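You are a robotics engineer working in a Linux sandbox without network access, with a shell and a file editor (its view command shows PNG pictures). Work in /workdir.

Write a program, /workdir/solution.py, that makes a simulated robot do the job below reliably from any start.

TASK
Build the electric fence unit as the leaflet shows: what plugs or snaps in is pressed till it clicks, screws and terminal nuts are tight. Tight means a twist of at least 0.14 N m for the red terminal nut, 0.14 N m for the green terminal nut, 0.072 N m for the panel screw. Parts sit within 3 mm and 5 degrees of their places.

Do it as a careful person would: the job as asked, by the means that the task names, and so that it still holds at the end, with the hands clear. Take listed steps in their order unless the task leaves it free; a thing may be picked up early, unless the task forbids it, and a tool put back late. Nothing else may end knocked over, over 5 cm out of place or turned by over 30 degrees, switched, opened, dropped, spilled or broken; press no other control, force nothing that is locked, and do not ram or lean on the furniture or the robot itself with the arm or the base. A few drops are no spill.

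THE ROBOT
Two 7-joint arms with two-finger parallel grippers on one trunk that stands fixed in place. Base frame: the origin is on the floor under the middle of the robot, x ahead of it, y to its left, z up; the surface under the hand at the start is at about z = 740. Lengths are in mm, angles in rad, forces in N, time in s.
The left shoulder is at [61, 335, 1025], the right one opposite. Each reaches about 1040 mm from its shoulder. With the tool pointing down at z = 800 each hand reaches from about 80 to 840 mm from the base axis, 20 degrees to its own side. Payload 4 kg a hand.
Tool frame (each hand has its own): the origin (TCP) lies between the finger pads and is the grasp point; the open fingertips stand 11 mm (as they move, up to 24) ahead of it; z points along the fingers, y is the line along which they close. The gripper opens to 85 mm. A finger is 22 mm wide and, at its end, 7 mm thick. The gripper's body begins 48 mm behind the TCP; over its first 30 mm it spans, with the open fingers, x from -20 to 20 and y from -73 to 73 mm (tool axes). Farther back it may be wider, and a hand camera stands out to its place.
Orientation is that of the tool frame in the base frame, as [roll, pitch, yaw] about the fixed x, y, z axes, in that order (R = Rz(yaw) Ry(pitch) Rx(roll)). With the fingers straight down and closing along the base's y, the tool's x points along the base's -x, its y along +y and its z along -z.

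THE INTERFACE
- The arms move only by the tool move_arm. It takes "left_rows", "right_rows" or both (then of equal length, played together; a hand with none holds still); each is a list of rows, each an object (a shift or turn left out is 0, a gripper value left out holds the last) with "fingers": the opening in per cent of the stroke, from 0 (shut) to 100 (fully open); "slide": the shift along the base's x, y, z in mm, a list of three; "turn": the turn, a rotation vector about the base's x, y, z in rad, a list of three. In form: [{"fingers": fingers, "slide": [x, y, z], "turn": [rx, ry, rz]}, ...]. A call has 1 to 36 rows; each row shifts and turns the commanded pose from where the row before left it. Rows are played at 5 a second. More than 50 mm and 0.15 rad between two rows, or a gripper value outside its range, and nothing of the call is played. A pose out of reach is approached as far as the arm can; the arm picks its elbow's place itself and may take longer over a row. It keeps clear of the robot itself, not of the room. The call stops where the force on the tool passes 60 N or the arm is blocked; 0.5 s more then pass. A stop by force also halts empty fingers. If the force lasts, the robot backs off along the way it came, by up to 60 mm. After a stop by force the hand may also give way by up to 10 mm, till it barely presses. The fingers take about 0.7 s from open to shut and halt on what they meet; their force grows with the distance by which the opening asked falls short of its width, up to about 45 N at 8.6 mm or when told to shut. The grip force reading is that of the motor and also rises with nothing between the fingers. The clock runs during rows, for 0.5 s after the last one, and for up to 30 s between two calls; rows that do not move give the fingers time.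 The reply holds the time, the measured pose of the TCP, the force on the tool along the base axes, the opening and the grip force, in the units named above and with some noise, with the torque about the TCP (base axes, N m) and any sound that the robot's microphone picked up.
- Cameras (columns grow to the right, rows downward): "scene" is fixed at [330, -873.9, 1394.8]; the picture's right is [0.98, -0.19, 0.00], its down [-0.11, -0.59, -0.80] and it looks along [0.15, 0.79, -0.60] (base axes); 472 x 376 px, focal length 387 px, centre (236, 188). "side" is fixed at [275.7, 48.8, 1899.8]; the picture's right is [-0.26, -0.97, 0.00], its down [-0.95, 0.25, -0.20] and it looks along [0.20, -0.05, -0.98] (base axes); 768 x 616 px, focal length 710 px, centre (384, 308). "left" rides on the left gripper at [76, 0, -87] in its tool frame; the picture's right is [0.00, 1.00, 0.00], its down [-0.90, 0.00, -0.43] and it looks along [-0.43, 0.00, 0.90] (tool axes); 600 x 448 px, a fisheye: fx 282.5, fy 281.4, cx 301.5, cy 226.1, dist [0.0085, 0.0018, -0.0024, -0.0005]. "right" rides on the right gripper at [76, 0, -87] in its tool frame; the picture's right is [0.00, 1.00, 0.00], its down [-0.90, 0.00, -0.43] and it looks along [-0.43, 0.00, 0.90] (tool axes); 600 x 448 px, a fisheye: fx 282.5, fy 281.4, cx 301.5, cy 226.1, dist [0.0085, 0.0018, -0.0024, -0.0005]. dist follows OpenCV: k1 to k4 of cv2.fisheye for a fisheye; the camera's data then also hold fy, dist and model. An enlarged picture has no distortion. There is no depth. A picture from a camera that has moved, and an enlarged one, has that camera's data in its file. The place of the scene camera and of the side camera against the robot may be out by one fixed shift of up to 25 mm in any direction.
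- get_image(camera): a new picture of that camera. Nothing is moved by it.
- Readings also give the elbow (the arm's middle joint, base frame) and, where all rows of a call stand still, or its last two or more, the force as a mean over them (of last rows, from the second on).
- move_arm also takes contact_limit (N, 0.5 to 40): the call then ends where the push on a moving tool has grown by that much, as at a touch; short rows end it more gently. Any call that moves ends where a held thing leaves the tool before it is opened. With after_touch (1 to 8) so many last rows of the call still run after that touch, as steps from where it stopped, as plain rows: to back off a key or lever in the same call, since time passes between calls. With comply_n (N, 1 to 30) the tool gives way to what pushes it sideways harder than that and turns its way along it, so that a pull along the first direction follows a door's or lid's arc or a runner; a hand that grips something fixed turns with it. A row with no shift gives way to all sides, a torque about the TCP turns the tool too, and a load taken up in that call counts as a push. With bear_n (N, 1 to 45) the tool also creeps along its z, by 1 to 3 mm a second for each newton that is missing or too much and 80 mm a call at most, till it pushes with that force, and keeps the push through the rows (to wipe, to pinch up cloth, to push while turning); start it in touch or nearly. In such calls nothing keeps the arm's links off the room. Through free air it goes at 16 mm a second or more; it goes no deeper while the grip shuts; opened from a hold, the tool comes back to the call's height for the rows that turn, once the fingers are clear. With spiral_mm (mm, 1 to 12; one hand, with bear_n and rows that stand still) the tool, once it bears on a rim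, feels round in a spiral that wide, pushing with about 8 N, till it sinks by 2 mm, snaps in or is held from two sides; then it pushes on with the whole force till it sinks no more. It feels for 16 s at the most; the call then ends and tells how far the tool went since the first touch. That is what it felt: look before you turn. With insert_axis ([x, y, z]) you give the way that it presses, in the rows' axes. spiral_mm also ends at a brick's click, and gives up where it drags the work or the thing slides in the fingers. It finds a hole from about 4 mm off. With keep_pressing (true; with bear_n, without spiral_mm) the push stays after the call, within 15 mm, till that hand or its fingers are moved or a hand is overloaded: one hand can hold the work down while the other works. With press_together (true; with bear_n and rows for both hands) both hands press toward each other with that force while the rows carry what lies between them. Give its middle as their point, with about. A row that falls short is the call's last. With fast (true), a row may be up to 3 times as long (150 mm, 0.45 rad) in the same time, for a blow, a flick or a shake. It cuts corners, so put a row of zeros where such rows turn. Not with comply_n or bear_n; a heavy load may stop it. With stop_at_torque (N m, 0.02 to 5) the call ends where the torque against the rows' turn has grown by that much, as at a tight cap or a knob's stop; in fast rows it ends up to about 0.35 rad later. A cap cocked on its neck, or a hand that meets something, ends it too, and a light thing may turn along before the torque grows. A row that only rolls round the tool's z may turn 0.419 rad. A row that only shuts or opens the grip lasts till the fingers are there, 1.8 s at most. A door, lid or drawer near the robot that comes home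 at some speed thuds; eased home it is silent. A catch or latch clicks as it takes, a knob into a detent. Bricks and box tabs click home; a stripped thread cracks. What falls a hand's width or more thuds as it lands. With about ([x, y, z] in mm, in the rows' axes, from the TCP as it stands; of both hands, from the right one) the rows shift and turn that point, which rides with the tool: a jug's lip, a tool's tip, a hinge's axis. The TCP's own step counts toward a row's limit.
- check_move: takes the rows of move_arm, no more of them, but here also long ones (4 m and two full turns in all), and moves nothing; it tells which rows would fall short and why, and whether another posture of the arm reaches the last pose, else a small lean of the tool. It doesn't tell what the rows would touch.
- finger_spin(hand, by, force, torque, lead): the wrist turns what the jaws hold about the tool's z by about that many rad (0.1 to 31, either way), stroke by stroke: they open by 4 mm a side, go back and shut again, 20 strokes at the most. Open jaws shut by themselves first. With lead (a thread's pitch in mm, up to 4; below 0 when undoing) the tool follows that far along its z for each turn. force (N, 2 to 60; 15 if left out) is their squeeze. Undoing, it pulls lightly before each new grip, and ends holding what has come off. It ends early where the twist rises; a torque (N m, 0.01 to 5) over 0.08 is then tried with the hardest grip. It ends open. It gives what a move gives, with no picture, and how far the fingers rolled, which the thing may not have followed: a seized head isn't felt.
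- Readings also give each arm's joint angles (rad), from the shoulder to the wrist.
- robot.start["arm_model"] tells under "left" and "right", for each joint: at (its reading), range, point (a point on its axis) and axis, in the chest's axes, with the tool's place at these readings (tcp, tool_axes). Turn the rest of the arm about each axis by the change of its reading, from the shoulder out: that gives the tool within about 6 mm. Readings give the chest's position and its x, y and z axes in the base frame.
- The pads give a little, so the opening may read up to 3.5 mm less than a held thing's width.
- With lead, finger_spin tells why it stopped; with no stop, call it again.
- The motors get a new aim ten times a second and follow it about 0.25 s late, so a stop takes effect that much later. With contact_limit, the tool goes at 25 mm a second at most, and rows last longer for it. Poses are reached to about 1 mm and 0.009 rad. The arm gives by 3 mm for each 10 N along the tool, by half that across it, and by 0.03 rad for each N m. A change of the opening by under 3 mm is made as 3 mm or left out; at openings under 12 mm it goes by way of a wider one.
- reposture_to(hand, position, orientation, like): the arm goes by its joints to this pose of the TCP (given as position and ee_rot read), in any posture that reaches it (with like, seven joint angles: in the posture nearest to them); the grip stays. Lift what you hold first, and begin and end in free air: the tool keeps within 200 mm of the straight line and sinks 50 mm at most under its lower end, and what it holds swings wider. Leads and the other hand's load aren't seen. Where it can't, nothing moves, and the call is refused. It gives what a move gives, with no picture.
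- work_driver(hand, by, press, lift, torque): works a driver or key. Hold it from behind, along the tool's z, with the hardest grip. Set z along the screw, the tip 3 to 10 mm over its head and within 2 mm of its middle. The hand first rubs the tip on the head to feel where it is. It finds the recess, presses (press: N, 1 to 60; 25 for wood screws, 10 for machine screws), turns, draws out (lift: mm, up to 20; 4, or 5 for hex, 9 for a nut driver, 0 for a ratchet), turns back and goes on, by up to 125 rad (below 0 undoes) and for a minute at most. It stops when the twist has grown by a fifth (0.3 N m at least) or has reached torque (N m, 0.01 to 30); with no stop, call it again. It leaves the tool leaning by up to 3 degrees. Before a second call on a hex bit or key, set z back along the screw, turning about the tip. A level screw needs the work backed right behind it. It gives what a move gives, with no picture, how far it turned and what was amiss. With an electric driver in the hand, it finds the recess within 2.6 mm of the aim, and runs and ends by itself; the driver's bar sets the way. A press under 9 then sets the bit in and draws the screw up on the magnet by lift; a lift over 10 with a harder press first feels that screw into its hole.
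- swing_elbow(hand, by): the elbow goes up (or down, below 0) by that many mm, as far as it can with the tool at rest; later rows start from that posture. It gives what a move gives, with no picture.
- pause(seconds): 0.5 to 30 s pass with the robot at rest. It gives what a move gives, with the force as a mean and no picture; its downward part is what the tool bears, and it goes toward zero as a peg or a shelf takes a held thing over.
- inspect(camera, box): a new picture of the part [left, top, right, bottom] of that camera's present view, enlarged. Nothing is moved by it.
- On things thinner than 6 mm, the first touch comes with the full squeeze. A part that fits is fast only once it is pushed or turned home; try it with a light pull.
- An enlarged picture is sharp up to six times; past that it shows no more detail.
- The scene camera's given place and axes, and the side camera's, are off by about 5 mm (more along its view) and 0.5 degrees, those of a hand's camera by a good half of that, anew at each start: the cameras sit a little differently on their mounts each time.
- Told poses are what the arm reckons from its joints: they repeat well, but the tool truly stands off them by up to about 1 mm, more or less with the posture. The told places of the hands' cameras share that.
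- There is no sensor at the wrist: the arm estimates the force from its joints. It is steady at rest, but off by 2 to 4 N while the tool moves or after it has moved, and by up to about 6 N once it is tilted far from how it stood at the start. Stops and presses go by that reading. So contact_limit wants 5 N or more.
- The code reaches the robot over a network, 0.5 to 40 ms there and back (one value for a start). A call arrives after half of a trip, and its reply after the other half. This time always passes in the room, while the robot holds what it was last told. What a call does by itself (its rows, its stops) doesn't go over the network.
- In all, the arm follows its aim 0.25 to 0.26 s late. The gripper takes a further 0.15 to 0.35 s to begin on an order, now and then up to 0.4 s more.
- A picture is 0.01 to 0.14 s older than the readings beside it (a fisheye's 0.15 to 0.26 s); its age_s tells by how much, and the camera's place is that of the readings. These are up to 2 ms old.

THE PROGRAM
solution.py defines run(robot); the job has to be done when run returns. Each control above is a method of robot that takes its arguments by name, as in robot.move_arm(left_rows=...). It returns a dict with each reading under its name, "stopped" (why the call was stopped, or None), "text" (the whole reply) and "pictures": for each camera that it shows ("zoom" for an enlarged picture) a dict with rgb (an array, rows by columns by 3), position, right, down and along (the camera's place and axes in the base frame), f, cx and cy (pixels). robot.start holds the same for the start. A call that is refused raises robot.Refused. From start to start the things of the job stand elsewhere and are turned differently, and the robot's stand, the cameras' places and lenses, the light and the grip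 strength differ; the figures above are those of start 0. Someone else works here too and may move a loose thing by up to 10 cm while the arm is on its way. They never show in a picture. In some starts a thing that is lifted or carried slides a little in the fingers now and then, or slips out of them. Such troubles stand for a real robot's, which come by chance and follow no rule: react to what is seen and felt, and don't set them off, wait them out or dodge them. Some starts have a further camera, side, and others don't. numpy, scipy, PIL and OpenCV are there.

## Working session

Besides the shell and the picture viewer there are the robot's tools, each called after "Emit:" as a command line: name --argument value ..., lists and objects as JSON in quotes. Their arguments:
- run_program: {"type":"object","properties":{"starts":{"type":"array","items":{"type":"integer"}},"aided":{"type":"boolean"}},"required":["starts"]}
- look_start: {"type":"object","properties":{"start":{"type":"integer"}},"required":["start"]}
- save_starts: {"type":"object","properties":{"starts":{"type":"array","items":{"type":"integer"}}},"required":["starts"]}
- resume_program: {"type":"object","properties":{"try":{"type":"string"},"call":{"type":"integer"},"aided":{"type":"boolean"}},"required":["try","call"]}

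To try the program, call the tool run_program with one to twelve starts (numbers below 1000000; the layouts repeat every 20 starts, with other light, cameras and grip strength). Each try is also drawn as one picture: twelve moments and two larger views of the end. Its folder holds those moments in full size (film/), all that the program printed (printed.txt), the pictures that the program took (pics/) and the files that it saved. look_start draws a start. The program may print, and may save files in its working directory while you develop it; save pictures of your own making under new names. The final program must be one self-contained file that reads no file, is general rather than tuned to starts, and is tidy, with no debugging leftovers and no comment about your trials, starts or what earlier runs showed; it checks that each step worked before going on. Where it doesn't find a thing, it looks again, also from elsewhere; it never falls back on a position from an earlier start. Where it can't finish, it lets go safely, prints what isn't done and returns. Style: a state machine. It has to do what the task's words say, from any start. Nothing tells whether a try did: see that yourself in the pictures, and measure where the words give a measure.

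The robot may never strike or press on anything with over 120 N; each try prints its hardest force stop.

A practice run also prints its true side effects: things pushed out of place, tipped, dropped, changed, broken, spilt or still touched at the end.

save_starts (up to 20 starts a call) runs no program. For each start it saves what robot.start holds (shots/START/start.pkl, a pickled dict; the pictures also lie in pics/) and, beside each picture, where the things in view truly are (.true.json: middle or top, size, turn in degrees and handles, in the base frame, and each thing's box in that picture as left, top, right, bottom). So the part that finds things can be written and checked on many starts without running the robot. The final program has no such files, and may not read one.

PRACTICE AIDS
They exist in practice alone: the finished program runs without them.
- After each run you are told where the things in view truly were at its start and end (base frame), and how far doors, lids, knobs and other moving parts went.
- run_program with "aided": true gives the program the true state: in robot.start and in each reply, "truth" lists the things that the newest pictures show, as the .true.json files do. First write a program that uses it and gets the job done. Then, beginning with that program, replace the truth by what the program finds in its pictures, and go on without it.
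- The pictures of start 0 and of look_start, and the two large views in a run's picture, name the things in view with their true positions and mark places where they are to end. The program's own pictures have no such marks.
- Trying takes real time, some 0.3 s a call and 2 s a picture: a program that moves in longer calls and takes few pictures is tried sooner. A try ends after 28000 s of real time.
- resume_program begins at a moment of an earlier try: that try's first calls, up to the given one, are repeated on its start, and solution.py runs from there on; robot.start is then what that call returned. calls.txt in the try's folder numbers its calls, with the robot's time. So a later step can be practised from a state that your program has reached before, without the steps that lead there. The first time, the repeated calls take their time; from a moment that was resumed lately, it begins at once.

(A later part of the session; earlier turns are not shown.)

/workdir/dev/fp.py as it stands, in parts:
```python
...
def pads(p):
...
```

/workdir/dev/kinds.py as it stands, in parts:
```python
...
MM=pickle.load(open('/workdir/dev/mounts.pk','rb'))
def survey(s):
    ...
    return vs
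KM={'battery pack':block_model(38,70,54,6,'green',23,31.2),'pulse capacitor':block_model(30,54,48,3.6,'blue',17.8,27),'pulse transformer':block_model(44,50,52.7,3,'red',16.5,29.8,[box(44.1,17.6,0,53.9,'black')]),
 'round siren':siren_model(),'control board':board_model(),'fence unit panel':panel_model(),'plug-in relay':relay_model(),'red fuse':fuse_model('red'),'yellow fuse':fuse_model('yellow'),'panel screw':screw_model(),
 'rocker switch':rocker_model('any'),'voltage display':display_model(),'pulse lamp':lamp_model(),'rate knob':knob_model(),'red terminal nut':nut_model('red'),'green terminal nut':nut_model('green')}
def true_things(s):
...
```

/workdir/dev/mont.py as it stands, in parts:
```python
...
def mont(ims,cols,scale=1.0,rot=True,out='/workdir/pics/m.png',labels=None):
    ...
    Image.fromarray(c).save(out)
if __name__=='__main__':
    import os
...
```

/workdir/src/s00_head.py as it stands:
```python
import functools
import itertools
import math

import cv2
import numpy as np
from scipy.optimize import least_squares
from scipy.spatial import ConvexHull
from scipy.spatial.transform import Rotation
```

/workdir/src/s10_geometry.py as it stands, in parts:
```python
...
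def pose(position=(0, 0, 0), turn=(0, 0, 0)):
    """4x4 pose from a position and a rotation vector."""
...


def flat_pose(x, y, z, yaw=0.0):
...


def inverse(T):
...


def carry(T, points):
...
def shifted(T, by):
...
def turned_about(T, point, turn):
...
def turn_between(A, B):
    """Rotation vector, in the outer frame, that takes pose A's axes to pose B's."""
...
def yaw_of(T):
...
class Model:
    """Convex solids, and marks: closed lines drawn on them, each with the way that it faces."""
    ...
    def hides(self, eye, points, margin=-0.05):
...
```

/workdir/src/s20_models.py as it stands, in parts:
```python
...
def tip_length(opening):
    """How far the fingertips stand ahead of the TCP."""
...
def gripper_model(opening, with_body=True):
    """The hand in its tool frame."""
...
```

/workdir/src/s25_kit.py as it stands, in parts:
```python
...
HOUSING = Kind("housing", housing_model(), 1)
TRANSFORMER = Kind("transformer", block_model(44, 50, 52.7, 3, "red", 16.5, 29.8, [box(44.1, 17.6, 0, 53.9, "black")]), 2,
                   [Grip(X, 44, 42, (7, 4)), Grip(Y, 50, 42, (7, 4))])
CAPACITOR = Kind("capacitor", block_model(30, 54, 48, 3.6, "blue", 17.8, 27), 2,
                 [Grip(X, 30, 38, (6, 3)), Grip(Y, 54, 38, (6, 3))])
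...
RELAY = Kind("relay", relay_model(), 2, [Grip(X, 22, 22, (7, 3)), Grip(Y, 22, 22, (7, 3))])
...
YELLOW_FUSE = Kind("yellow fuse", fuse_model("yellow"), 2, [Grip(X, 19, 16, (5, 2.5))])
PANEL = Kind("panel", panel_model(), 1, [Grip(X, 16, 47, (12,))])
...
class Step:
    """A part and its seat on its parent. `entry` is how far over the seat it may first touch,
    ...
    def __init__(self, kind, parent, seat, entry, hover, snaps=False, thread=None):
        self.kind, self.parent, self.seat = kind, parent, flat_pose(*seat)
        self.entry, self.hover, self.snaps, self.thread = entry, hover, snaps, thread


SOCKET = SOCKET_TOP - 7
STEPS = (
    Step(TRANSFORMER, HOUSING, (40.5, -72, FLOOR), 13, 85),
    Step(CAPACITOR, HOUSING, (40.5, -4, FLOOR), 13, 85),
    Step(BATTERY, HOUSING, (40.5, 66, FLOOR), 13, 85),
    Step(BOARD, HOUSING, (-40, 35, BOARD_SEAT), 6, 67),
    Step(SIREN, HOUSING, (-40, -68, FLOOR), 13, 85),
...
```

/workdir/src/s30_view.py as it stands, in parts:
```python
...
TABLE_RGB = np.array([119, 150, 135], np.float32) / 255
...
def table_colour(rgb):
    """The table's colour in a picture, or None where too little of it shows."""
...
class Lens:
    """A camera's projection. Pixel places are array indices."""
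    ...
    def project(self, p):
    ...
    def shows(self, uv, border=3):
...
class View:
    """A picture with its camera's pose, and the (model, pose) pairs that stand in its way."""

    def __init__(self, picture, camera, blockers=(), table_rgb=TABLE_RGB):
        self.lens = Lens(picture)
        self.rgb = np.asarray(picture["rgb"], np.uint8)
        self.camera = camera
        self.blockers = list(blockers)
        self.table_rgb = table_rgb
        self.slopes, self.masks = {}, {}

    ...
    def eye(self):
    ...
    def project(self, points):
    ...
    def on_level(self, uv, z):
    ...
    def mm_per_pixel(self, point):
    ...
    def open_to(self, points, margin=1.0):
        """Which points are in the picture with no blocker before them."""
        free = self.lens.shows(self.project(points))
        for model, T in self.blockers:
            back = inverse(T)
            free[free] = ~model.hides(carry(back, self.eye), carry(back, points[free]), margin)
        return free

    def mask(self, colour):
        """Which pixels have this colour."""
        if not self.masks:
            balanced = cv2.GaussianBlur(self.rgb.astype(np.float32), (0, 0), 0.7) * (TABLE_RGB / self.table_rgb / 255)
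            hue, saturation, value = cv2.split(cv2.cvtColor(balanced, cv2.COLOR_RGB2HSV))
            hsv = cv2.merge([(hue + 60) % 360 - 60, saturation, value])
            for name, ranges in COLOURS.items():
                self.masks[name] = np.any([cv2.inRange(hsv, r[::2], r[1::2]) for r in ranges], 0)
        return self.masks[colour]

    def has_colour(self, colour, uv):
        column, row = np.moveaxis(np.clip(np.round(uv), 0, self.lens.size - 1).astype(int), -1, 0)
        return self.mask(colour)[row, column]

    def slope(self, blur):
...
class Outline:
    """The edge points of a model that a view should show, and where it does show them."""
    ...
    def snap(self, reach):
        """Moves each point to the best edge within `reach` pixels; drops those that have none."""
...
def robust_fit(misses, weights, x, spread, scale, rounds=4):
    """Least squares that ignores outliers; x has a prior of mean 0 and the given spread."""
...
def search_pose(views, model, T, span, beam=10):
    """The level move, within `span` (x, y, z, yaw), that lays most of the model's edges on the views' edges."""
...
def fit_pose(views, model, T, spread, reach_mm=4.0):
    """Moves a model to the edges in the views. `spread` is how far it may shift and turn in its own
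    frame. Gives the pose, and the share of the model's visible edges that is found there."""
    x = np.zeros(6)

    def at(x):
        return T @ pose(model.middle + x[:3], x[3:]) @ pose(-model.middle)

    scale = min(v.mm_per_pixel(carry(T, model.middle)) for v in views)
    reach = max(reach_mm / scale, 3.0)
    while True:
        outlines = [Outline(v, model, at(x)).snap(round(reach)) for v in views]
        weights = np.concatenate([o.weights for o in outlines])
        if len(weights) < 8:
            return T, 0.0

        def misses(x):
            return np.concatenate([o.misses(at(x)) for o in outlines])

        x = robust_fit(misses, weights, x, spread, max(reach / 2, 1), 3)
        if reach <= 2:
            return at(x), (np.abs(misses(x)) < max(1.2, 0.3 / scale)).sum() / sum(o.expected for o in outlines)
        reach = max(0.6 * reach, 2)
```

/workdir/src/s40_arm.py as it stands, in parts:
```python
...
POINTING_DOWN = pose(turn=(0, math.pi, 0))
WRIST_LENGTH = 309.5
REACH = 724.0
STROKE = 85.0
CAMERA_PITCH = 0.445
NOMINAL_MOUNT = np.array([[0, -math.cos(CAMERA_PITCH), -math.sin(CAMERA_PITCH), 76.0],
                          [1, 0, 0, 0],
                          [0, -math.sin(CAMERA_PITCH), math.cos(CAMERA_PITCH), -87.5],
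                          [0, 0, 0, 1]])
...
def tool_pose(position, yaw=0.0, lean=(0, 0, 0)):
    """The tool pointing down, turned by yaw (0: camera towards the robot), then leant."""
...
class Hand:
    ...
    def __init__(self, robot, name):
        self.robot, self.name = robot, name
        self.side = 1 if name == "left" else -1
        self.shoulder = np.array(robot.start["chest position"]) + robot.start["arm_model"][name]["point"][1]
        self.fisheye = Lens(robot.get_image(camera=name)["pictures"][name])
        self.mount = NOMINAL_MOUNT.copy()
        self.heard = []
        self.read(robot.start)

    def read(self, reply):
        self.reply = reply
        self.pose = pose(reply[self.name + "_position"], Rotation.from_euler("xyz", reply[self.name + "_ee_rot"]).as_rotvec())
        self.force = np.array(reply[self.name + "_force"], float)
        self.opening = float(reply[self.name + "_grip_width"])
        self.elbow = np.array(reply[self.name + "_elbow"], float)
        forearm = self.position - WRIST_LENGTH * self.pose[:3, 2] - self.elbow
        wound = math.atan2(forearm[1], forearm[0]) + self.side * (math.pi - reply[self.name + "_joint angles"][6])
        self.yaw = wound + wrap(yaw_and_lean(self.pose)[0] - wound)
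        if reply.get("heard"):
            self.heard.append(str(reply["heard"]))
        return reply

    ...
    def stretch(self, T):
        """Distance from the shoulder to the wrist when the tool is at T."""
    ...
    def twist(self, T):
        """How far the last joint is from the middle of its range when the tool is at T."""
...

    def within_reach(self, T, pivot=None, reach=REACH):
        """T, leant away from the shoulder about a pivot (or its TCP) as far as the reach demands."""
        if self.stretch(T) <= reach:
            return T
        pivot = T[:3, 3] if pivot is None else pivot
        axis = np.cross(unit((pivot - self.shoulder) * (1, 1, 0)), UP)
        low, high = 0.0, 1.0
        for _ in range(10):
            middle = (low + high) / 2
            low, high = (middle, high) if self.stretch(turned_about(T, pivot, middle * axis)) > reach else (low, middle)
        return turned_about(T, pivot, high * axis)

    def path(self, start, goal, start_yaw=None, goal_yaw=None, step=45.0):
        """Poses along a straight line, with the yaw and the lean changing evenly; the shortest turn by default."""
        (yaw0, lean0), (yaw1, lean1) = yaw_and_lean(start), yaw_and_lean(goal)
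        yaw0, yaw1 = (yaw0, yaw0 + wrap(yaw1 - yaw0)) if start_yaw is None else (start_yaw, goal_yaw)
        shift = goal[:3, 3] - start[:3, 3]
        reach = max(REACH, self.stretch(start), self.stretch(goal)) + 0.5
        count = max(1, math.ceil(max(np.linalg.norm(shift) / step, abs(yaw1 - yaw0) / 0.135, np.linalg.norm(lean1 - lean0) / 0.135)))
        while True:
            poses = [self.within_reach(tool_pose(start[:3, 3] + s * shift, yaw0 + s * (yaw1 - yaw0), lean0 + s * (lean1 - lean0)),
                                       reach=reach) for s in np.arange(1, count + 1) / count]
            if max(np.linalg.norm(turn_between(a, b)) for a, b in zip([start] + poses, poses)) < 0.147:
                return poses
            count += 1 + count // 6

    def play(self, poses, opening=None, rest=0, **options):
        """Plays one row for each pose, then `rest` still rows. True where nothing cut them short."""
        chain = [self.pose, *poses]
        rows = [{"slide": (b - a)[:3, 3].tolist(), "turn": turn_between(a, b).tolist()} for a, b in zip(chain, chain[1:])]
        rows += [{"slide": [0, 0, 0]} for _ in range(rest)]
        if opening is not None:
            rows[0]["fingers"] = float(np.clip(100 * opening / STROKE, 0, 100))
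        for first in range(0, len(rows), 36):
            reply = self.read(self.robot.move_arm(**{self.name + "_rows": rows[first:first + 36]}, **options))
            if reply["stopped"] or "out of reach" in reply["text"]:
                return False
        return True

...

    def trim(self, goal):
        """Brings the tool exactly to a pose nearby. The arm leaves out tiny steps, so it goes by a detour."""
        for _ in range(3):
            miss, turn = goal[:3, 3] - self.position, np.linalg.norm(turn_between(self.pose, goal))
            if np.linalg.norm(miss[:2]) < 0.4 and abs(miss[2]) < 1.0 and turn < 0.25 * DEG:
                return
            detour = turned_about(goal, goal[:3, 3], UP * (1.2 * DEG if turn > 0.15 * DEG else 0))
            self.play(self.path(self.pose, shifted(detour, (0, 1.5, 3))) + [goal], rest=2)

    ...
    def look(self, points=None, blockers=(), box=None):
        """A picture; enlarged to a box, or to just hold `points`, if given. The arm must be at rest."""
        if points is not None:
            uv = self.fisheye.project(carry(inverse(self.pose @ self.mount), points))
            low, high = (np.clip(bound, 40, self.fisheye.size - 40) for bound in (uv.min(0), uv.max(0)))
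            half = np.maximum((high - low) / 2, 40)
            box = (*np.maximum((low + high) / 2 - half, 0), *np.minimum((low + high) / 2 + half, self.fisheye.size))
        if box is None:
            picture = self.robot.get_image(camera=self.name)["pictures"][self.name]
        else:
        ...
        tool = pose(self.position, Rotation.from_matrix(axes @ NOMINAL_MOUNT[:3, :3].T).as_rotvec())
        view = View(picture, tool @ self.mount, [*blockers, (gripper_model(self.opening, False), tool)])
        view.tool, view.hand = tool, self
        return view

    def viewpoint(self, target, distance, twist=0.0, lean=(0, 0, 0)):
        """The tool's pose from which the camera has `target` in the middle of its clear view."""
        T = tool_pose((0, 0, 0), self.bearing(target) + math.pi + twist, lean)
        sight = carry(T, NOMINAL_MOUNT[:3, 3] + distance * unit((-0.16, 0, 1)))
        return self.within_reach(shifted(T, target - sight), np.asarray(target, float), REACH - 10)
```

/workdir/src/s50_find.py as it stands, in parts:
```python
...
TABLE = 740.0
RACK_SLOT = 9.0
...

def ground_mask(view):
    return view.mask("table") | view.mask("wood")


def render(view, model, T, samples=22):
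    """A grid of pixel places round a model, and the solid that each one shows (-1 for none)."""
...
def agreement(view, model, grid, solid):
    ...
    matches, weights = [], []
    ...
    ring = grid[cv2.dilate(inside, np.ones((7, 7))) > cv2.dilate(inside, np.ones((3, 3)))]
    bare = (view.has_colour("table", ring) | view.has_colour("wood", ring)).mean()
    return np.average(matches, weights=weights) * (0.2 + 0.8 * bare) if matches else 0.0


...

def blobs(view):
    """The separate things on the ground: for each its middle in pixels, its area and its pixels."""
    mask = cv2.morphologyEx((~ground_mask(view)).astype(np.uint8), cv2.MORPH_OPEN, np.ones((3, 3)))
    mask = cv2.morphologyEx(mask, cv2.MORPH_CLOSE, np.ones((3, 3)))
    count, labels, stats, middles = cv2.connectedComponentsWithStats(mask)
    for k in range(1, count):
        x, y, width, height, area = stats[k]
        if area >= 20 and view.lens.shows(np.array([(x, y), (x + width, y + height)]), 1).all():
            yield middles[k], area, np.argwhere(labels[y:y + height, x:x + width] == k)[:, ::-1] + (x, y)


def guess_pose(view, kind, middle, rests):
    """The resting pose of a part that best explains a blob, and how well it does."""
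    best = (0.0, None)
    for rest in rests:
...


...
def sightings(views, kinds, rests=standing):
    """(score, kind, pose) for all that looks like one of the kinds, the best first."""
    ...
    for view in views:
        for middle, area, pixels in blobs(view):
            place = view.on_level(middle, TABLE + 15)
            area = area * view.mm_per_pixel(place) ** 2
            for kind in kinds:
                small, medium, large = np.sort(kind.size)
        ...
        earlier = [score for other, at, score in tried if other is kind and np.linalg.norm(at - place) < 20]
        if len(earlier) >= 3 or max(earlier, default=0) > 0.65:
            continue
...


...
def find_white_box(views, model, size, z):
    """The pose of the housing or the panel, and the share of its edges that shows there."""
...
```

```bash
cd /workdir
python3 - <<'E'
p='/workdir/src/s30_view.py'; s=open(p).read()
s=s.replace('''    def __init__(self, picture, camera, blockers=(), table_rgb=TABLE_RGB):
        self.lens = Lens(picture)
        self.rgb = np.asarray(picture["rgb"], np.uint8)
        self.camera = camera
''','''    def __init__(self, picture, camera, blockers=(), table_rgb=TABLE_RGB, tool=None):
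        self.lens = Lens(picture)
        self.rgb = np.asarray(picture["rgb"], np.uint8)
        self.camera, self.tool = camera, tool
''')
s=s.replace('''"""A picture with its camera's pose, and the (model, pose) pairs that stand in its way."""''','''"""A picture, the poses of its camera and of the tool, and the (model, pose) pairs that stand in its way."""''')
s=s.replace('''        for model, T in self.blockers:
            back = inverse(T)
            free[free] = ~model.hides(carry(back, self.eye), carry(back, points[free]), margin)
        return free
''','''        for model, T in self.blockers:
            back = inverse(T)
            free[free] = ~model.hides(carry(back, self.eye), carry(back, points[free]), margin)
        return free

    def behind(self, blockers):
        """This view with more things in its way."""
        other = copy.copy(self)
        other.blockers = self.blockers + list(blockers)
        return other
''')
s=s.replace('''    def has_colour(self, colour, uv):
        column, row = np.moveaxis(np.clip(np.round(uv), 0, self.lens.size - 1).astype(int), -1, 0)
        return self.mask(colour)[row, column]
''','''    def index(self, uv):
        column, row = np.moveaxis(np.clip(np.round(uv), 0, self.lens.size - 1).astype(int), -1, 0)
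        return row, column

    def has_colour(self, colour, uv):
        return self.mask(colour)[self.index(uv)]
''')
s=s.replace('''                self.masks[name] = np.any([cv2.inRange(hsv, r[::2], r[1::2]) for r in ranges], 0)
''','''                self.masks[name] = np.any([cv2.inRange(hsv, r[::2], r[1::2]) for r in ranges], 0)
            self.masks["ground"] = self.masks["table"] | self.masks["wood"]
''')
i=s.index('    scale = min(v.mm_per_pixel(carry(T, model.middle)) for v in views)\n    reach = max(reach_mm')
s=s[:i]+'''    scales = np.array([v.mm_per_pixel(carry(T, model.middle)) for v in views])
    reach_mm = max(reach_mm, 3 * scales.min())
    while True:
        reaches = np.maximum(reach_mm / scales, 2)
        outlines = [Outline(v, model, at(x)).snap(round(reach)) for v, reach in zip(views, reaches)]
        weights, counts = np.concatenate([o.weights for o in outlines]), [len(o.weights) for o in outlines]
        if len(weights) < 8:
            return T, 0.0

        def misses(x):
            return np.concatenate([o.misses(at(x)) for o in outlines])

        x = robust_fit(misses, weights, x, spread, np.repeat(reaches / 2, counts), 3)
        if reaches.max() <= 2:
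            near = np.abs(misses(x)) < np.repeat(np.maximum(1.2, 0.3 / scales), counts)
            return at(x), near.sum() / sum(o.expected for o in outlines)
        reach_mm *= 0.6
'''
open(p,'w').write(s)

p='/workdir/src/s00_head.py'; s=open(p).read()
s=s.replace('import functools','import copy\nimport functools')
open(p,'w').write(s)

p='/workdir/src/s50_find.py'; s=open(p).read()
s=s.replace('''def ground_mask(view):
    return view.mask("table") | view.mask("wood")


''','')
s=s.replace('''    bare = (view.has_colour("table", ring) | view.has_colour("wood", ring)).mean()
    return np.average(matches, weights=weights) * (0.2 + 0.8 * bare) if matches else 0.0
''','''    alike = np.any([view.has_colour(colour, ring) for colour in set(colours.ravel()) - {"any"}], 0)
    apart = np.where(view.has_colour("ground", ring), 1, 0.5 * ~alike).mean()
    return np.average(matches, weights=weights) * (0.2 + 0.8 * apart) if matches else 0.0
''')
i=s.index('def blobs(view):'); j=s.index('def guess_pose')
s=s[:i]+'''def blobs(view):
    """The separate things on the ground, and again without what is white: for each its middle and its pixels."""
    for mask in (~view.mask("ground"), ~(view.mask("ground") | view.mask("white"))):
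        mask = cv2.morphologyEx(mask.astype(np.uint8), cv2.MORPH_OPEN, np.ones((3, 3)))
        mask = cv2.morphologyEx(mask, cv2.MORPH_CLOSE, np.ones((3, 3)))
        count, labels, stats, middles = cv2.connectedComponentsWithStats(mask)
        for k in range(1, count):
            x, y, width, height, area = stats[k]
            if area >= 20 and view.lens.shows(np.array([(x, y), (x + width, y + height)]), 1).all():
                yield middles[k], np.argwhere(labels[y:y + height, x:x + width] == k)[:, ::-1] + (x, y)


'''+s[j:]
s=s.replace('''        for middle, area, pixels in blobs(view):
            place = view.on_level(middle, TABLE + 15)
            area = area * view.mm_per_pixel(place) ** 2
''','''        for middle, pixels in blobs(view):
            place = view.on_level(middle, TABLE + 15)
            area = len(pixels) * view.mm_per_pixel(place) ** 2
''')
s=s.replace('if len(earlier) >= 3 or max','if len(earlier) >= 5 or max')
s+='''

def calibrate(views, housing):
    """The housing's pose and the camera's mount that make one hand's views of the housing agree,
    and by how many mm the views still differ."""
    rim, mount = pose((0, 0, RIM)), NOMINAL_MOUNT
    for span in ((14, 14, 12, 0.05), (3, 3, 3, 0.01)):
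        seen = []
        for view in views:
            view.camera = view.tool @ mount
            T, _ = search_pose([view], HOUSING.model, housing, span)
            T, _ = fit_pose([view], HOUSING.model, T, (5, 5, 5, 0.02, 0.02, 0.02), 1.5)
            seen.append(inverse(view.camera) @ T @ rim)

        def unpack(x):
            return flat_pose(x[0], x[1], TABLE + x[2], x[3]), NOMINAL_MOUNT @ pose(x[4:7], x[7:])

        def misses(x):
            T, mount = unpack(x)
            found = [view.tool @ mount @ one for view, one in zip(views, seen)]
            apart = [np.r_[(F - T @ rim)[:3, 3] / 0.4, turn_between(T, F) / 0.002] for F in found]
            return np.r_[np.ravel(apart), x[2] / 0.5, x[4:] / (2, 2, 4, 0.004, 0.004, 0.004)]

        fit = least_squares(misses, np.r_[housing[:2, 3], 0, yaw_of(housing), np.zeros(6)], loss="soft_l1", f_scale=2)
        housing, mount = unpack(fit.x)
    return housing, mount, 0.4 * np.abs(fit.fun[:-7].reshape(-1, 6)[:, :3]).max()


def blade_evidence(view, T):
    """How much better a relay's blade fits a view's edges at pose T than a quarter turn from it."""
    view = view.behind([(Model(RELAY.model.solids[:1]), T)])
    totals = []
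    for turn in (0, math.pi / 2):
        outline = Outline(view, RELAY_BLADE, T @ flat_pose(0, 0, 0, turn), 2.0, 0.5)
        places = outline.uv[:, None] + np.linspace(-0.4, 0.4, 5)[:, None] / outline.scale * outline.normals[:, None]
        contrast = view.contrast(places, outline.normals[:, None], 1.0).max(1)
        totals.append((contrast / (contrast + 10) - 0.3).sum() * 2 * outline.scale)
    return totals[0] - totals[1]
'''
open(p,'w').write(s)

p='/workdir/src/s40_arm.py'; s=open(p).read()
s=s.replace('REACH = 724.0\n','UPPER_ARM, FOREARM = 420.6, 315.0\nREACH = (262.0, 724.0)\n')
s=s.replace('''        self.mount = NOMINAL_MOUNT.copy()
        self.heard = []
''','''        self.mount = NOMINAL_MOUNT
        self.table_rgb = TABLE_RGB
        self.clicks = 0
''')
s=s.replace('''        if reply.get("heard"):
            self.heard.append(str(reply["heard"]))
''','''        self.clicks += any(word in str(reply.get("heard")) for word in ("snap", "click"))
        #D trace(self, reply)
''')
i=s.index('    def within_reach'); j=s.index('    def path(')
s=s[:i]+'''    def can_take(self, T):
        """Whether the arm, with its elbow up, can hold the tool at T."""
        wrist = T[:3, 3] - WRIST_LENGTH * T[:3, 2] - self.shoulder
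        length = np.linalg.norm(wrist)
        if not REACH[0] - 1 < length < REACH[1] + 1:
            return False
        slope = math.asin(wrist[2] / length) - math.acos((FOREARM ** 2 + length ** 2 - UPPER_ARM ** 2) / (2 * FOREARM * length))
        forearm = math.cos(slope) * unit(wrist * (1, 1, 0)) + math.sin(slope) * UP
        return forearm @ T[:3, 2] > math.cos(1.9) and abs(self.twist(T)) < 2.85

    def within_reach(self, T, pivot=None, reach=REACH):
        """T, leant about a pivot (or its TCP) as far as it takes to bring the wrist within reach."""
        limit = np.clip(self.stretch(T), *reach)
        way = np.sign(self.stretch(T) - limit)
        if way == 0:
            return T
        pivot = T[:3, 3] if pivot is None else pivot
        axis = way * np.cross(unit((pivot - self.shoulder) * (1, 1, 0)), UP)
        low, high = 0.0, 1.0
        for _ in range(11):
            middle = (low + high) / 2
            beyond = way * (self.stretch(turned_about(T, pivot, middle * axis)) - limit) > 0
            low, high = (middle, high) if beyond else (low, middle)
        return turned_about(T, pivot, high * axis)

'''+s[j:]
s=s.replace('''        reach = max(REACH, self.stretch(start), self.stretch(goal)) + 0.5
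''','''        stretches = (*REACH, self.stretch(start), self.stretch(goal))
        reach = (min(stretches) - 0.5, max(stretches) + 0.5)
''')
i=s.index('    def play('); j=s.index('    def trim(')
s=s[:i]+'''    def rows(self, poses):
        chain = [self.pose, *poses]
        return [{"slide": (b - a)[:3, 3].tolist(), "turn": turn_between(a, b).tolist()} for a, b in zip(chain, chain[1:])]

    def can_follow(self, poses):
        some = poses[::-1][::len(poses) // 36 + 1][::-1]
        return "fall short" not in self.robot.check_move(**{self.name + "_rows": self.rows(some)})["text"]

    def play(self, poses, opening=None, rest=0, **options):
        """Plays one row for each pose, then `rest` still rows. True where nothing cut them short."""
        rows = self.rows(poses) + [{"slide": [0, 0, 0]} for _ in range(rest)]
        if opening is not None:
            rows[0]["fingers"] = float(np.clip(100 * opening / STROKE, 0, 100))
        for first in range(0, len(rows), 36):
            reply = self.read(self.robot.move_arm(**{self.name + "_rows": rows[first:first + 36]}, **options))
            if reply["stopped"] or "out of reach" in reply["text"]:
                return False
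        return True

    def slide(self, goal, step=45.0, **options):
        return self.play(self.path(self.pose, goal, step=step), **options)

    def rise(self, by, step=25.0, **options):
        return self.slide(self.within_reach(shifted(self.pose, by * UP)), step, **options)

    def press(self, force, **options):
        """Pushes straight down with this force."""
        self.play([], rest=6, bear_n=force, insert_axis=[0, 0, -1], **options)

    def spin(self, **options):
        return self.read(self.robot.finger_spin(hand=self.name, **options))

    def raise_elbow(self):
        self.read(self.robot.swing_elbow(hand=self.name, by=300))

'''+s[j:]
s=s.replace('''        view = View(picture, tool @ self.mount, [*blockers, (gripper_model(self.opening, False), tool)])
        view.tool, view.hand = tool, self
        return view
''','''        table_rgb = table_colour(np.asarray(picture["rgb"]))
        self.table_rgb = self.table_rgb if table_rgb is None else table_rgb
        fingers = (gripper_model(round(self.opening), False), tool)
        return View(picture, tool @ self.mount, [*blockers, fingers], self.table_rgb, tool)
''')
s=s.replace('''    def viewpoint(self, target, distance, twist=0.0, lean=(0, 0, 0)):''','''    def viewpoint(self, target, distance, twist=0.0, lean=(0, 0, 0), aside=0.16):''')
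s=s.replace('unit((-0.16, 0, 1))','unit((-aside, 0, 1))').replace('np.asarray(target, float), REACH - 10)','np.asarray(target, float), (REACH[0] + 20, REACH[1] - 10))')
open(p,'w').write(s)
E
cat > src/s60_bench.py <<'E'
# ----------------------------------------------------------------------------
# What stands where on the table
# ----------------------------------------------------------------------------

MAP_CORNER = np.array([0.0, -1000.0])
MAP_SHAPE = (1200, 2000)
CELL = 4
CELLS = MAP_CORNER + CELL * (np.moveaxis(np.indices((MAP_SHAPE[0] // CELL, MAP_SHAPE[1] // CELL)), 0, -1) + 0.5)


def fill_hull(image, places, value):
    """Fills the convex hull of some (column, row) places."""
    corners = np.round(8 * np.clip(places, -4000, 4000)).astype(np.int32)
    cv2.fillConvexPoly(image, cv2.convexHull(corners), value, shift=3)


def scan_ground(views, placed):
    """For each cell: whether it is on the green table, and how high something unknown may stand on it.
    An unknown thing is what shows in the pictures, is none of the placed things, and that no view sees past."""
    evidence = []
    for view in views:
        known = np.zeros(view.rgb.shape[:2], np.uint8)
        for model, T in placed + view.blockers:
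            for solid in model.solids:
                if view.lens.shows(view.project(carry(T, solid.corners)), -300).any():
                    fill_hull(known, view.project(carry(T, solid.corners)), 1)
        unknown = cv2.dilate(known, np.ones((7, 7))) == 0
        bare = cv2.erode(view.mask("ground").astype(np.uint8), np.ones((3, 3))) > 0
        evidence.append((view, np.stack([view.mask("table"), unknown & bare, unknown & ~view.mask("ground")], -1)))

    def votes(cells, z):
        points = np.column_stack([CELLS[cells], np.full(cells.sum(), z)])
        counts = np.zeros((*cells.shape, 3), int)
        for view, maps in evidence:
            uv = view.project(points)
            counts[cells] += maps[view.index(uv)] & view.lens.shows(uv)[:, None]
        return np.moveaxis(counts, -1, 0)

    green = (votes(np.ones(CELLS.shape[:2], bool), TABLE)[0] >= 2).astype(np.uint8)
    table = np.zeros_like(green)
    fill_hull(table, np.argwhere(cv2.morphologyEx(green, cv2.MORPH_OPEN, np.ones((5, 5))))[:, ::-1], 1)
    heights = np.full(table.shape, TABLE, np.float32)
    cells = cv2.dilate(table, np.ones((1, 101))) > 0
    for z in (4, 10, 16, 22, 28, 36, 46, 58, 70, 85, 100, 115):
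        _, bare, strange = votes(cells, TABLE + z)
        filled = (bare == 0) & (strange >= 2)
        heights[filled] = TABLE + (1.1 * z + 4 if z < 115 else 300)
        if z >= 22:
            cells = cv2.dilate(filled.astype(np.uint8), np.ones((3, 3))) > 0
    return table, heights


class Relief:
    """The height of all that stands on the table, for each square millimetre."""

    def __init__(self, placed, unknown):
        heights = np.full(MAP_SHAPE, TABLE, np.float32)
        pieces = [carry(T, solid.corners) for model, T in placed for solid in model.solids]
        for corners in sorted(pieces, key=lambda corners: corners[:, 2].max()):
            fill_hull(heights, (corners[:, :2] - MAP_CORNER)[:, ::-1], float(corners[:, 2].max()))
        self.widened = {0: np.maximum(heights, unknown.repeat(CELL, 0).repeat(CELL, 1))}

    def over(self, points, margin):
        """How far the things within `margin` of some points stand over them, at the most."""
        if margin not in self.widened:
            disc = cv2.getStructuringElement(cv2.MORPH_ELLIPSE, (2 * margin + 1,) * 2)
            self.widened[margin] = cv2.dilate(self.widened[0], disc)
        i, j = np.clip(np.round(points[:, :2] - MAP_CORNER), 0, np.subtract(MAP_SHAPE, 1)).astype(int).T
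        return float((self.widened[margin][i, j] - points[:, 2]).max())


class Part:
    """A part that lies loose. A relay looks the same at each quarter turn, till its blade is seen."""

    def __init__(self, kind, T):
        self.kind, self.pose = kind, T
        self.turn_known = kind is not RELAY


class Bench:
    """The housing, the parts that are fitted (in its frame), the loose parts and all the rest."""

    def __init__(self, housing):
        self.housing = housing
        self.fitted = [(HOUSING, np.eye(4))]
        self.loose = []
        self.rack = None
        self.table = np.zeros(CELLS.shape[:2], np.uint8)
        self.unknown = np.full(CELLS.shape[:2], TABLE, np.float32)

    def seat_of(self, kind):
        return next(T for other, T in self.fitted if other is kind)

    def pose_of(self, kind):
        return self.housing @ self.seat_of(kind)

    def unit(self):
        """(model, pose) for the housing and all that is fitted to it."""
        return [(kind.model, self.housing @ T) for kind, T in self.fitted]

    def placed(self, without=None):
        """(model, pose) for all the known things."""
        loose = [(part.kind.model, part.pose) for part in self.loose if part is not without]
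        return self.unit() + loose + ([] if self.rack is None else [(RACK, self.rack)])

    def around(self, point, without=None):
        """The known things that may hide what is at a point."""
        return [(model, T) for model, T in self.placed(without)
                if model.gap(carry(inverse(T), [point]))[0] < 100]

    def relief(self, without=None):
        return Relief(self.placed(without), self.unknown)

    def take_stock(self, views, wanted):
        """Finds the loose parts in a survey's views; `wanted` lists a kind for each one that is to be fitted."""
        views = [view.behind(self.unit()) for view in views]
        self.loose = []
        if PANEL in wanted:
            T, share = find_white_box(views, PANEL.model, (178, 248), PANEL_TOP)
            if share > 0.4:
                self.loose.append(Part(PANEL, T))
                views = [view.behind([(PANEL.model, T)]) for view in views]
        for score, kind, T in sightings(views, [kind for kind in dict.fromkeys(wanted) if kind is not PANEL]):
            middle = carry(T, kind.model.middle)
            taken = any(part.kind.model.gap(carry(inverse(part.pose), [middle]))[0] < 4 for part in self.loose)
            if score > 0.33 and not taken and sum(part.kind is kind for part in self.loose) < wanted.count(kind):
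                self.loose.append(Part(kind, T))
                #D note('stock', kind.name, T[:3, 3], round(yaw_of(T) / DEG), round(score, 2))
                if kind is YELLOW_FUSE and T[2, 3] > TABLE + RACK_SLOT / 2:
                    self.rack = shifted(T, -RACK_SLOT * UP)
        self.table, self.unknown = scan_ground(views, self.placed())

    def free_spots(self, relief, radius):
        """Places on the green table that have nothing within `radius` of them."""
        clear = (relief.widened[0][::CELL, ::CELL] <= TABLE + 1) & (self.table > 0)
        room = CELL * cv2.distanceTransform(clear.astype(np.uint8), cv2.DIST_L2, 3)
        return CELLS[::5, ::5][room[::5, ::5] > radius]
E
cat > src/s70_plan.py <<'E'
# ----------------------------------------------------------------------------
# Choosing a hand and a grasp
# ----------------------------------------------------------------------------

PITCHES = (0, 6, -6, 12, -12, 20, -20, 30, -30, 40, -40)
OPEN_TO_TAKE = 9.0
OPEN_TO_LEAVE = 6.0
MARGIN_COSTS = ((6, 0.0), (3, 1.5), (1, 5.0))


def edge_points(model, spacing):
    a, b = model.edges[:, :3], model.edges[:, 3:6]
    count = np.ceil(np.linalg.norm(b - a, axis=1) / spacing).astype(int)
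    points = [np.linspace(p, q, n + 1) for p, q, n in zip(a, b, count)]
    return np.unique(np.round(np.vstack([model.corners, *points]), 1), axis=0)


@functools.lru_cache(None)
def gripper_points(opening):
    """Points on the hand's edges, and for each the least height that it should keep over things."""
    points = edge_points(gripper_model(opening), 4.0)
    return points, np.where(points[:, 2] > tip_length(opening) - 25, 0.4, 3.0)


def clearance_cost(relief, T, opening):
    """The cost of how near the hand, at pose T, comes to the things beside it; None where it hits them."""
    points, keep = gripper_points(opening)
    points = carry(T, points) - keep[:, None] * UP
    return next((cost for margin, cost in MARGIN_COSTS if relief.over(points, margin) <= 0), None)


class Grasp:
    """The tool's pose in a part's frame, and the width between the pads."""

    def __init__(self, tool, width, cost):
        self.tool, self.width, self.cost = tool, width, cost


@functools.lru_cache(None)
def grasps(kind):
    """The grasps of a kind of part at which nothing but the pads touches it."""
    found = []
    flips = (0, math.pi) if kind.symmetry == 1 else (0,)
    for choice, grip in enumerate(kind.grips):
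        for (rank, depth), pitch, offset, flip in itertools.product(enumerate(grip.depths), PITCHES, (0, 6, -6), flips):
            tool = (flat_pose(*grip.point, grip.heading - math.pi / 2 + flip) @ pose(turn=(0, pitch * DEG, 0))
                    @ POINTING_DOWN @ pose((offset, 0, depth - tip_length(grip.width))))
            gaps = [kind.model.gap(carry(tool, gripper_points(grip.width + more)[0])).min() for more in (3, OPEN_TO_TAKE)]
            if gaps[0] > 0.8 and gaps[1] > 1.5:
                found.append(Grasp(tool, grip.width, 0.5 * choice + 0.8 * rank + abs(pitch) / 7 + abs(offset) / 5))
    return found


def holds(hands, kind, T, relief, opening, lift=15.0, steepest=45.0, among=None):
    """The ways to hold a part that stands at T and to raise it straight by `lift`: for each
    (hand, grasp) the cost and the pose, of those that are the same for this part, to take it by."""
    found = {}
    for grasp in grasps(kind):
        able = [hand for hand in hands if among is None or (hand, grasp) in among]
        for turn in kind.turns if able else ():
            tool = T @ turn @ grasp.tool
            if abs(tool[2, 1]) > 0.1 or tool[2, 2] > -math.cos(steepest * DEG):
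                continue
            reaching = [hand for hand in able if hand.can_take(tool) and hand.can_take(shifted(tool, lift * UP))]
            cost = clearance_cost(relief, tool, grasp.width + opening) if reaching else None
            for hand in reaching if cost is not None else ():
                strain = cost + 0.08 * hand.twist(tool) ** 2 + (hand.stretch(tool) / REACH[1]) ** 8
                if strain < found.get((hand, grasp), (math.inf,))[0]:
                    found[hand, grasp] = (strain, T @ turn)
    return found


def seat_holds(hands, step, parent, relief, among=None):
    """The ways to hold a step's part where it is let go."""
    T = shifted(parent @ step.seat, step.proud * UP)
    return holds(hands, step.kind, T, relief, OPEN_TO_LEAVE, step.hover + 6, 15 if step.snaps else 32, among)


class Plan:
    """Which hand takes a part by which grasp, from which pose of it to which."""

    def __init__(self, hand, grasp, start, goal, cost):
        self.hand, self.grasp, self.start, self.goal, self.cost = hand, grasp, start, goal, cost


def plans_between(starts, goals):
    """The plans that join two sets of holds, the best first."""
    plans = [Plan(*key, start, goals[key][1], key[1].cost + cost + goals[key][0])
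             for key, (cost, start) in starts.items() if key in goals]
    return sorted(plans, key=lambda plan: plan.cost)


def table_step(kind, spot, yaw):
    return Step(kind, None, (*spot, TABLE, yaw), 0, 25)


def stopovers(hands, bench, kind, relief, takes, seats):
    """Plans to free places of the table from which a part can go on to its seat, each with its step."""
    spots = bench.free_spots(relief, np.linalg.norm(kind.size[:2]) / 2 + 25)
    involved = {hand for hand, _ in (*takes, *seats)}

    def awkwardness(spot):
        T = tool_pose((*spot, TABLE + 40))
        return max(min(abs(hand.stretch(T) - 480) for hand, _ in keys) for keys in (takes, seats))

    tried = []
    for spot in sorted(spots, key=awkwardness) if takes and seats else ():
        if len(tried) < 6 and all(np.linalg.norm(spot - other) > 70 for other in tried):
            tried.append(spot)
            options = []
            for yaw in np.arange(0, 2 * math.pi / kind.symmetry - 0.1, math.pi / 4) if kind.symmetry else (0,):
                step = table_step(kind, spot, yaw)
                there = holds(involved, kind, step.seat, relief, OPEN_TO_TAKE, step.hover, among={*takes, *seats})
                first, onward = plans_between(takes, there), plans_between(there, seats)
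                if first and onward:
                    options.append((first[0].cost + onward[0].cost, first[0], step))
            for _, plan, step in sorted(options, key=lambda option: option[0])[:2]:
                yield plan, step
E
python3 - <<'E'
p='/workdir/src/s25_kit.py'; s=open(p).read()
s=s.replace('''        self.entry, self.hover, self.snaps, self.thread = entry, hover, snaps, thread
''','''        self.entry, self.hover, self.snaps, self.thread = entry, hover, snaps, thread
        self.proud = thread.length if thread else 0.0
''')
open(p,'w').write(s)
E
cat > dev/tfind.py <<'E'
from kinds import *
import time
NAMES={'battery pack':'battery','pulse capacitor':'capacitor','pulse transformer':'transformer','round siren':'siren','control board':'board','fence unit panel':'panel','plug-in relay':'relay','panel screw':'screw','rocker switch':'rocker','voltage display':'display','pulse lamp':'lamp','rate knob':'knob'}
if __name__=='__main__':
  for s in map(int,sys.argv[1:]):
    vs=survey(s); t=time.time()
    H=MM[s]['right'][0]; b=Bench(H); b.take_stock(vs,[st.kind for st in STEPS])
    print(s,len(b.loose),round(time.time()-t,1),'s missing',[k.name for k in {st.kind for st in STEPS} if sum(p.kind is k for p in b.loose)<sum(st.kind is k for st in STEPS)])
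    pickle.dump((H,[(p.kind.name,p.pose) for p in b.loose],b.rack,b.table,b.unknown),open(f'/workdir/dev/found{s}.pk','wb'))
    r=b.relief().widened[0]; im=cv2.applyColorMap(np.clip((r-TABLE)*2.5,0,255).astype(np.uint8),cv2.COLORMAP_TURBO)
    im[(b.table.repeat(4,0).repeat(4,1)==0)&(r<741)]=90; im[(b.unknown.repeat(4,0).repeat(4,1)>741)&(np.indices(r.shape).sum(0)%6<2)]=255
    x,y=(H[:2,3]-MAP_CORNER).astype(int); cv2.imwrite(f'/tmp/rel{s}.png',im[x-330:x+400,y-700:y+700][::-1,::-1])
E
sed -i "s/^KM=.*//; /^ 'round siren':siren_model/d; /^ 'rocker switch':rocker_model/d" dev/kinds.py; cd dev; python3 tfind.py 20 21 27 28 && python3 -c "
from mont import *
mont(['/tmp/rel%d.png'%s for s in (20,21,27,28)],2,0.55,rot=False)"
```

```text
20 20 16.8 s missing []
21 20 12.5 s missing []
27 20 13.0 s missing []
28 20 14.5 s missing []
```

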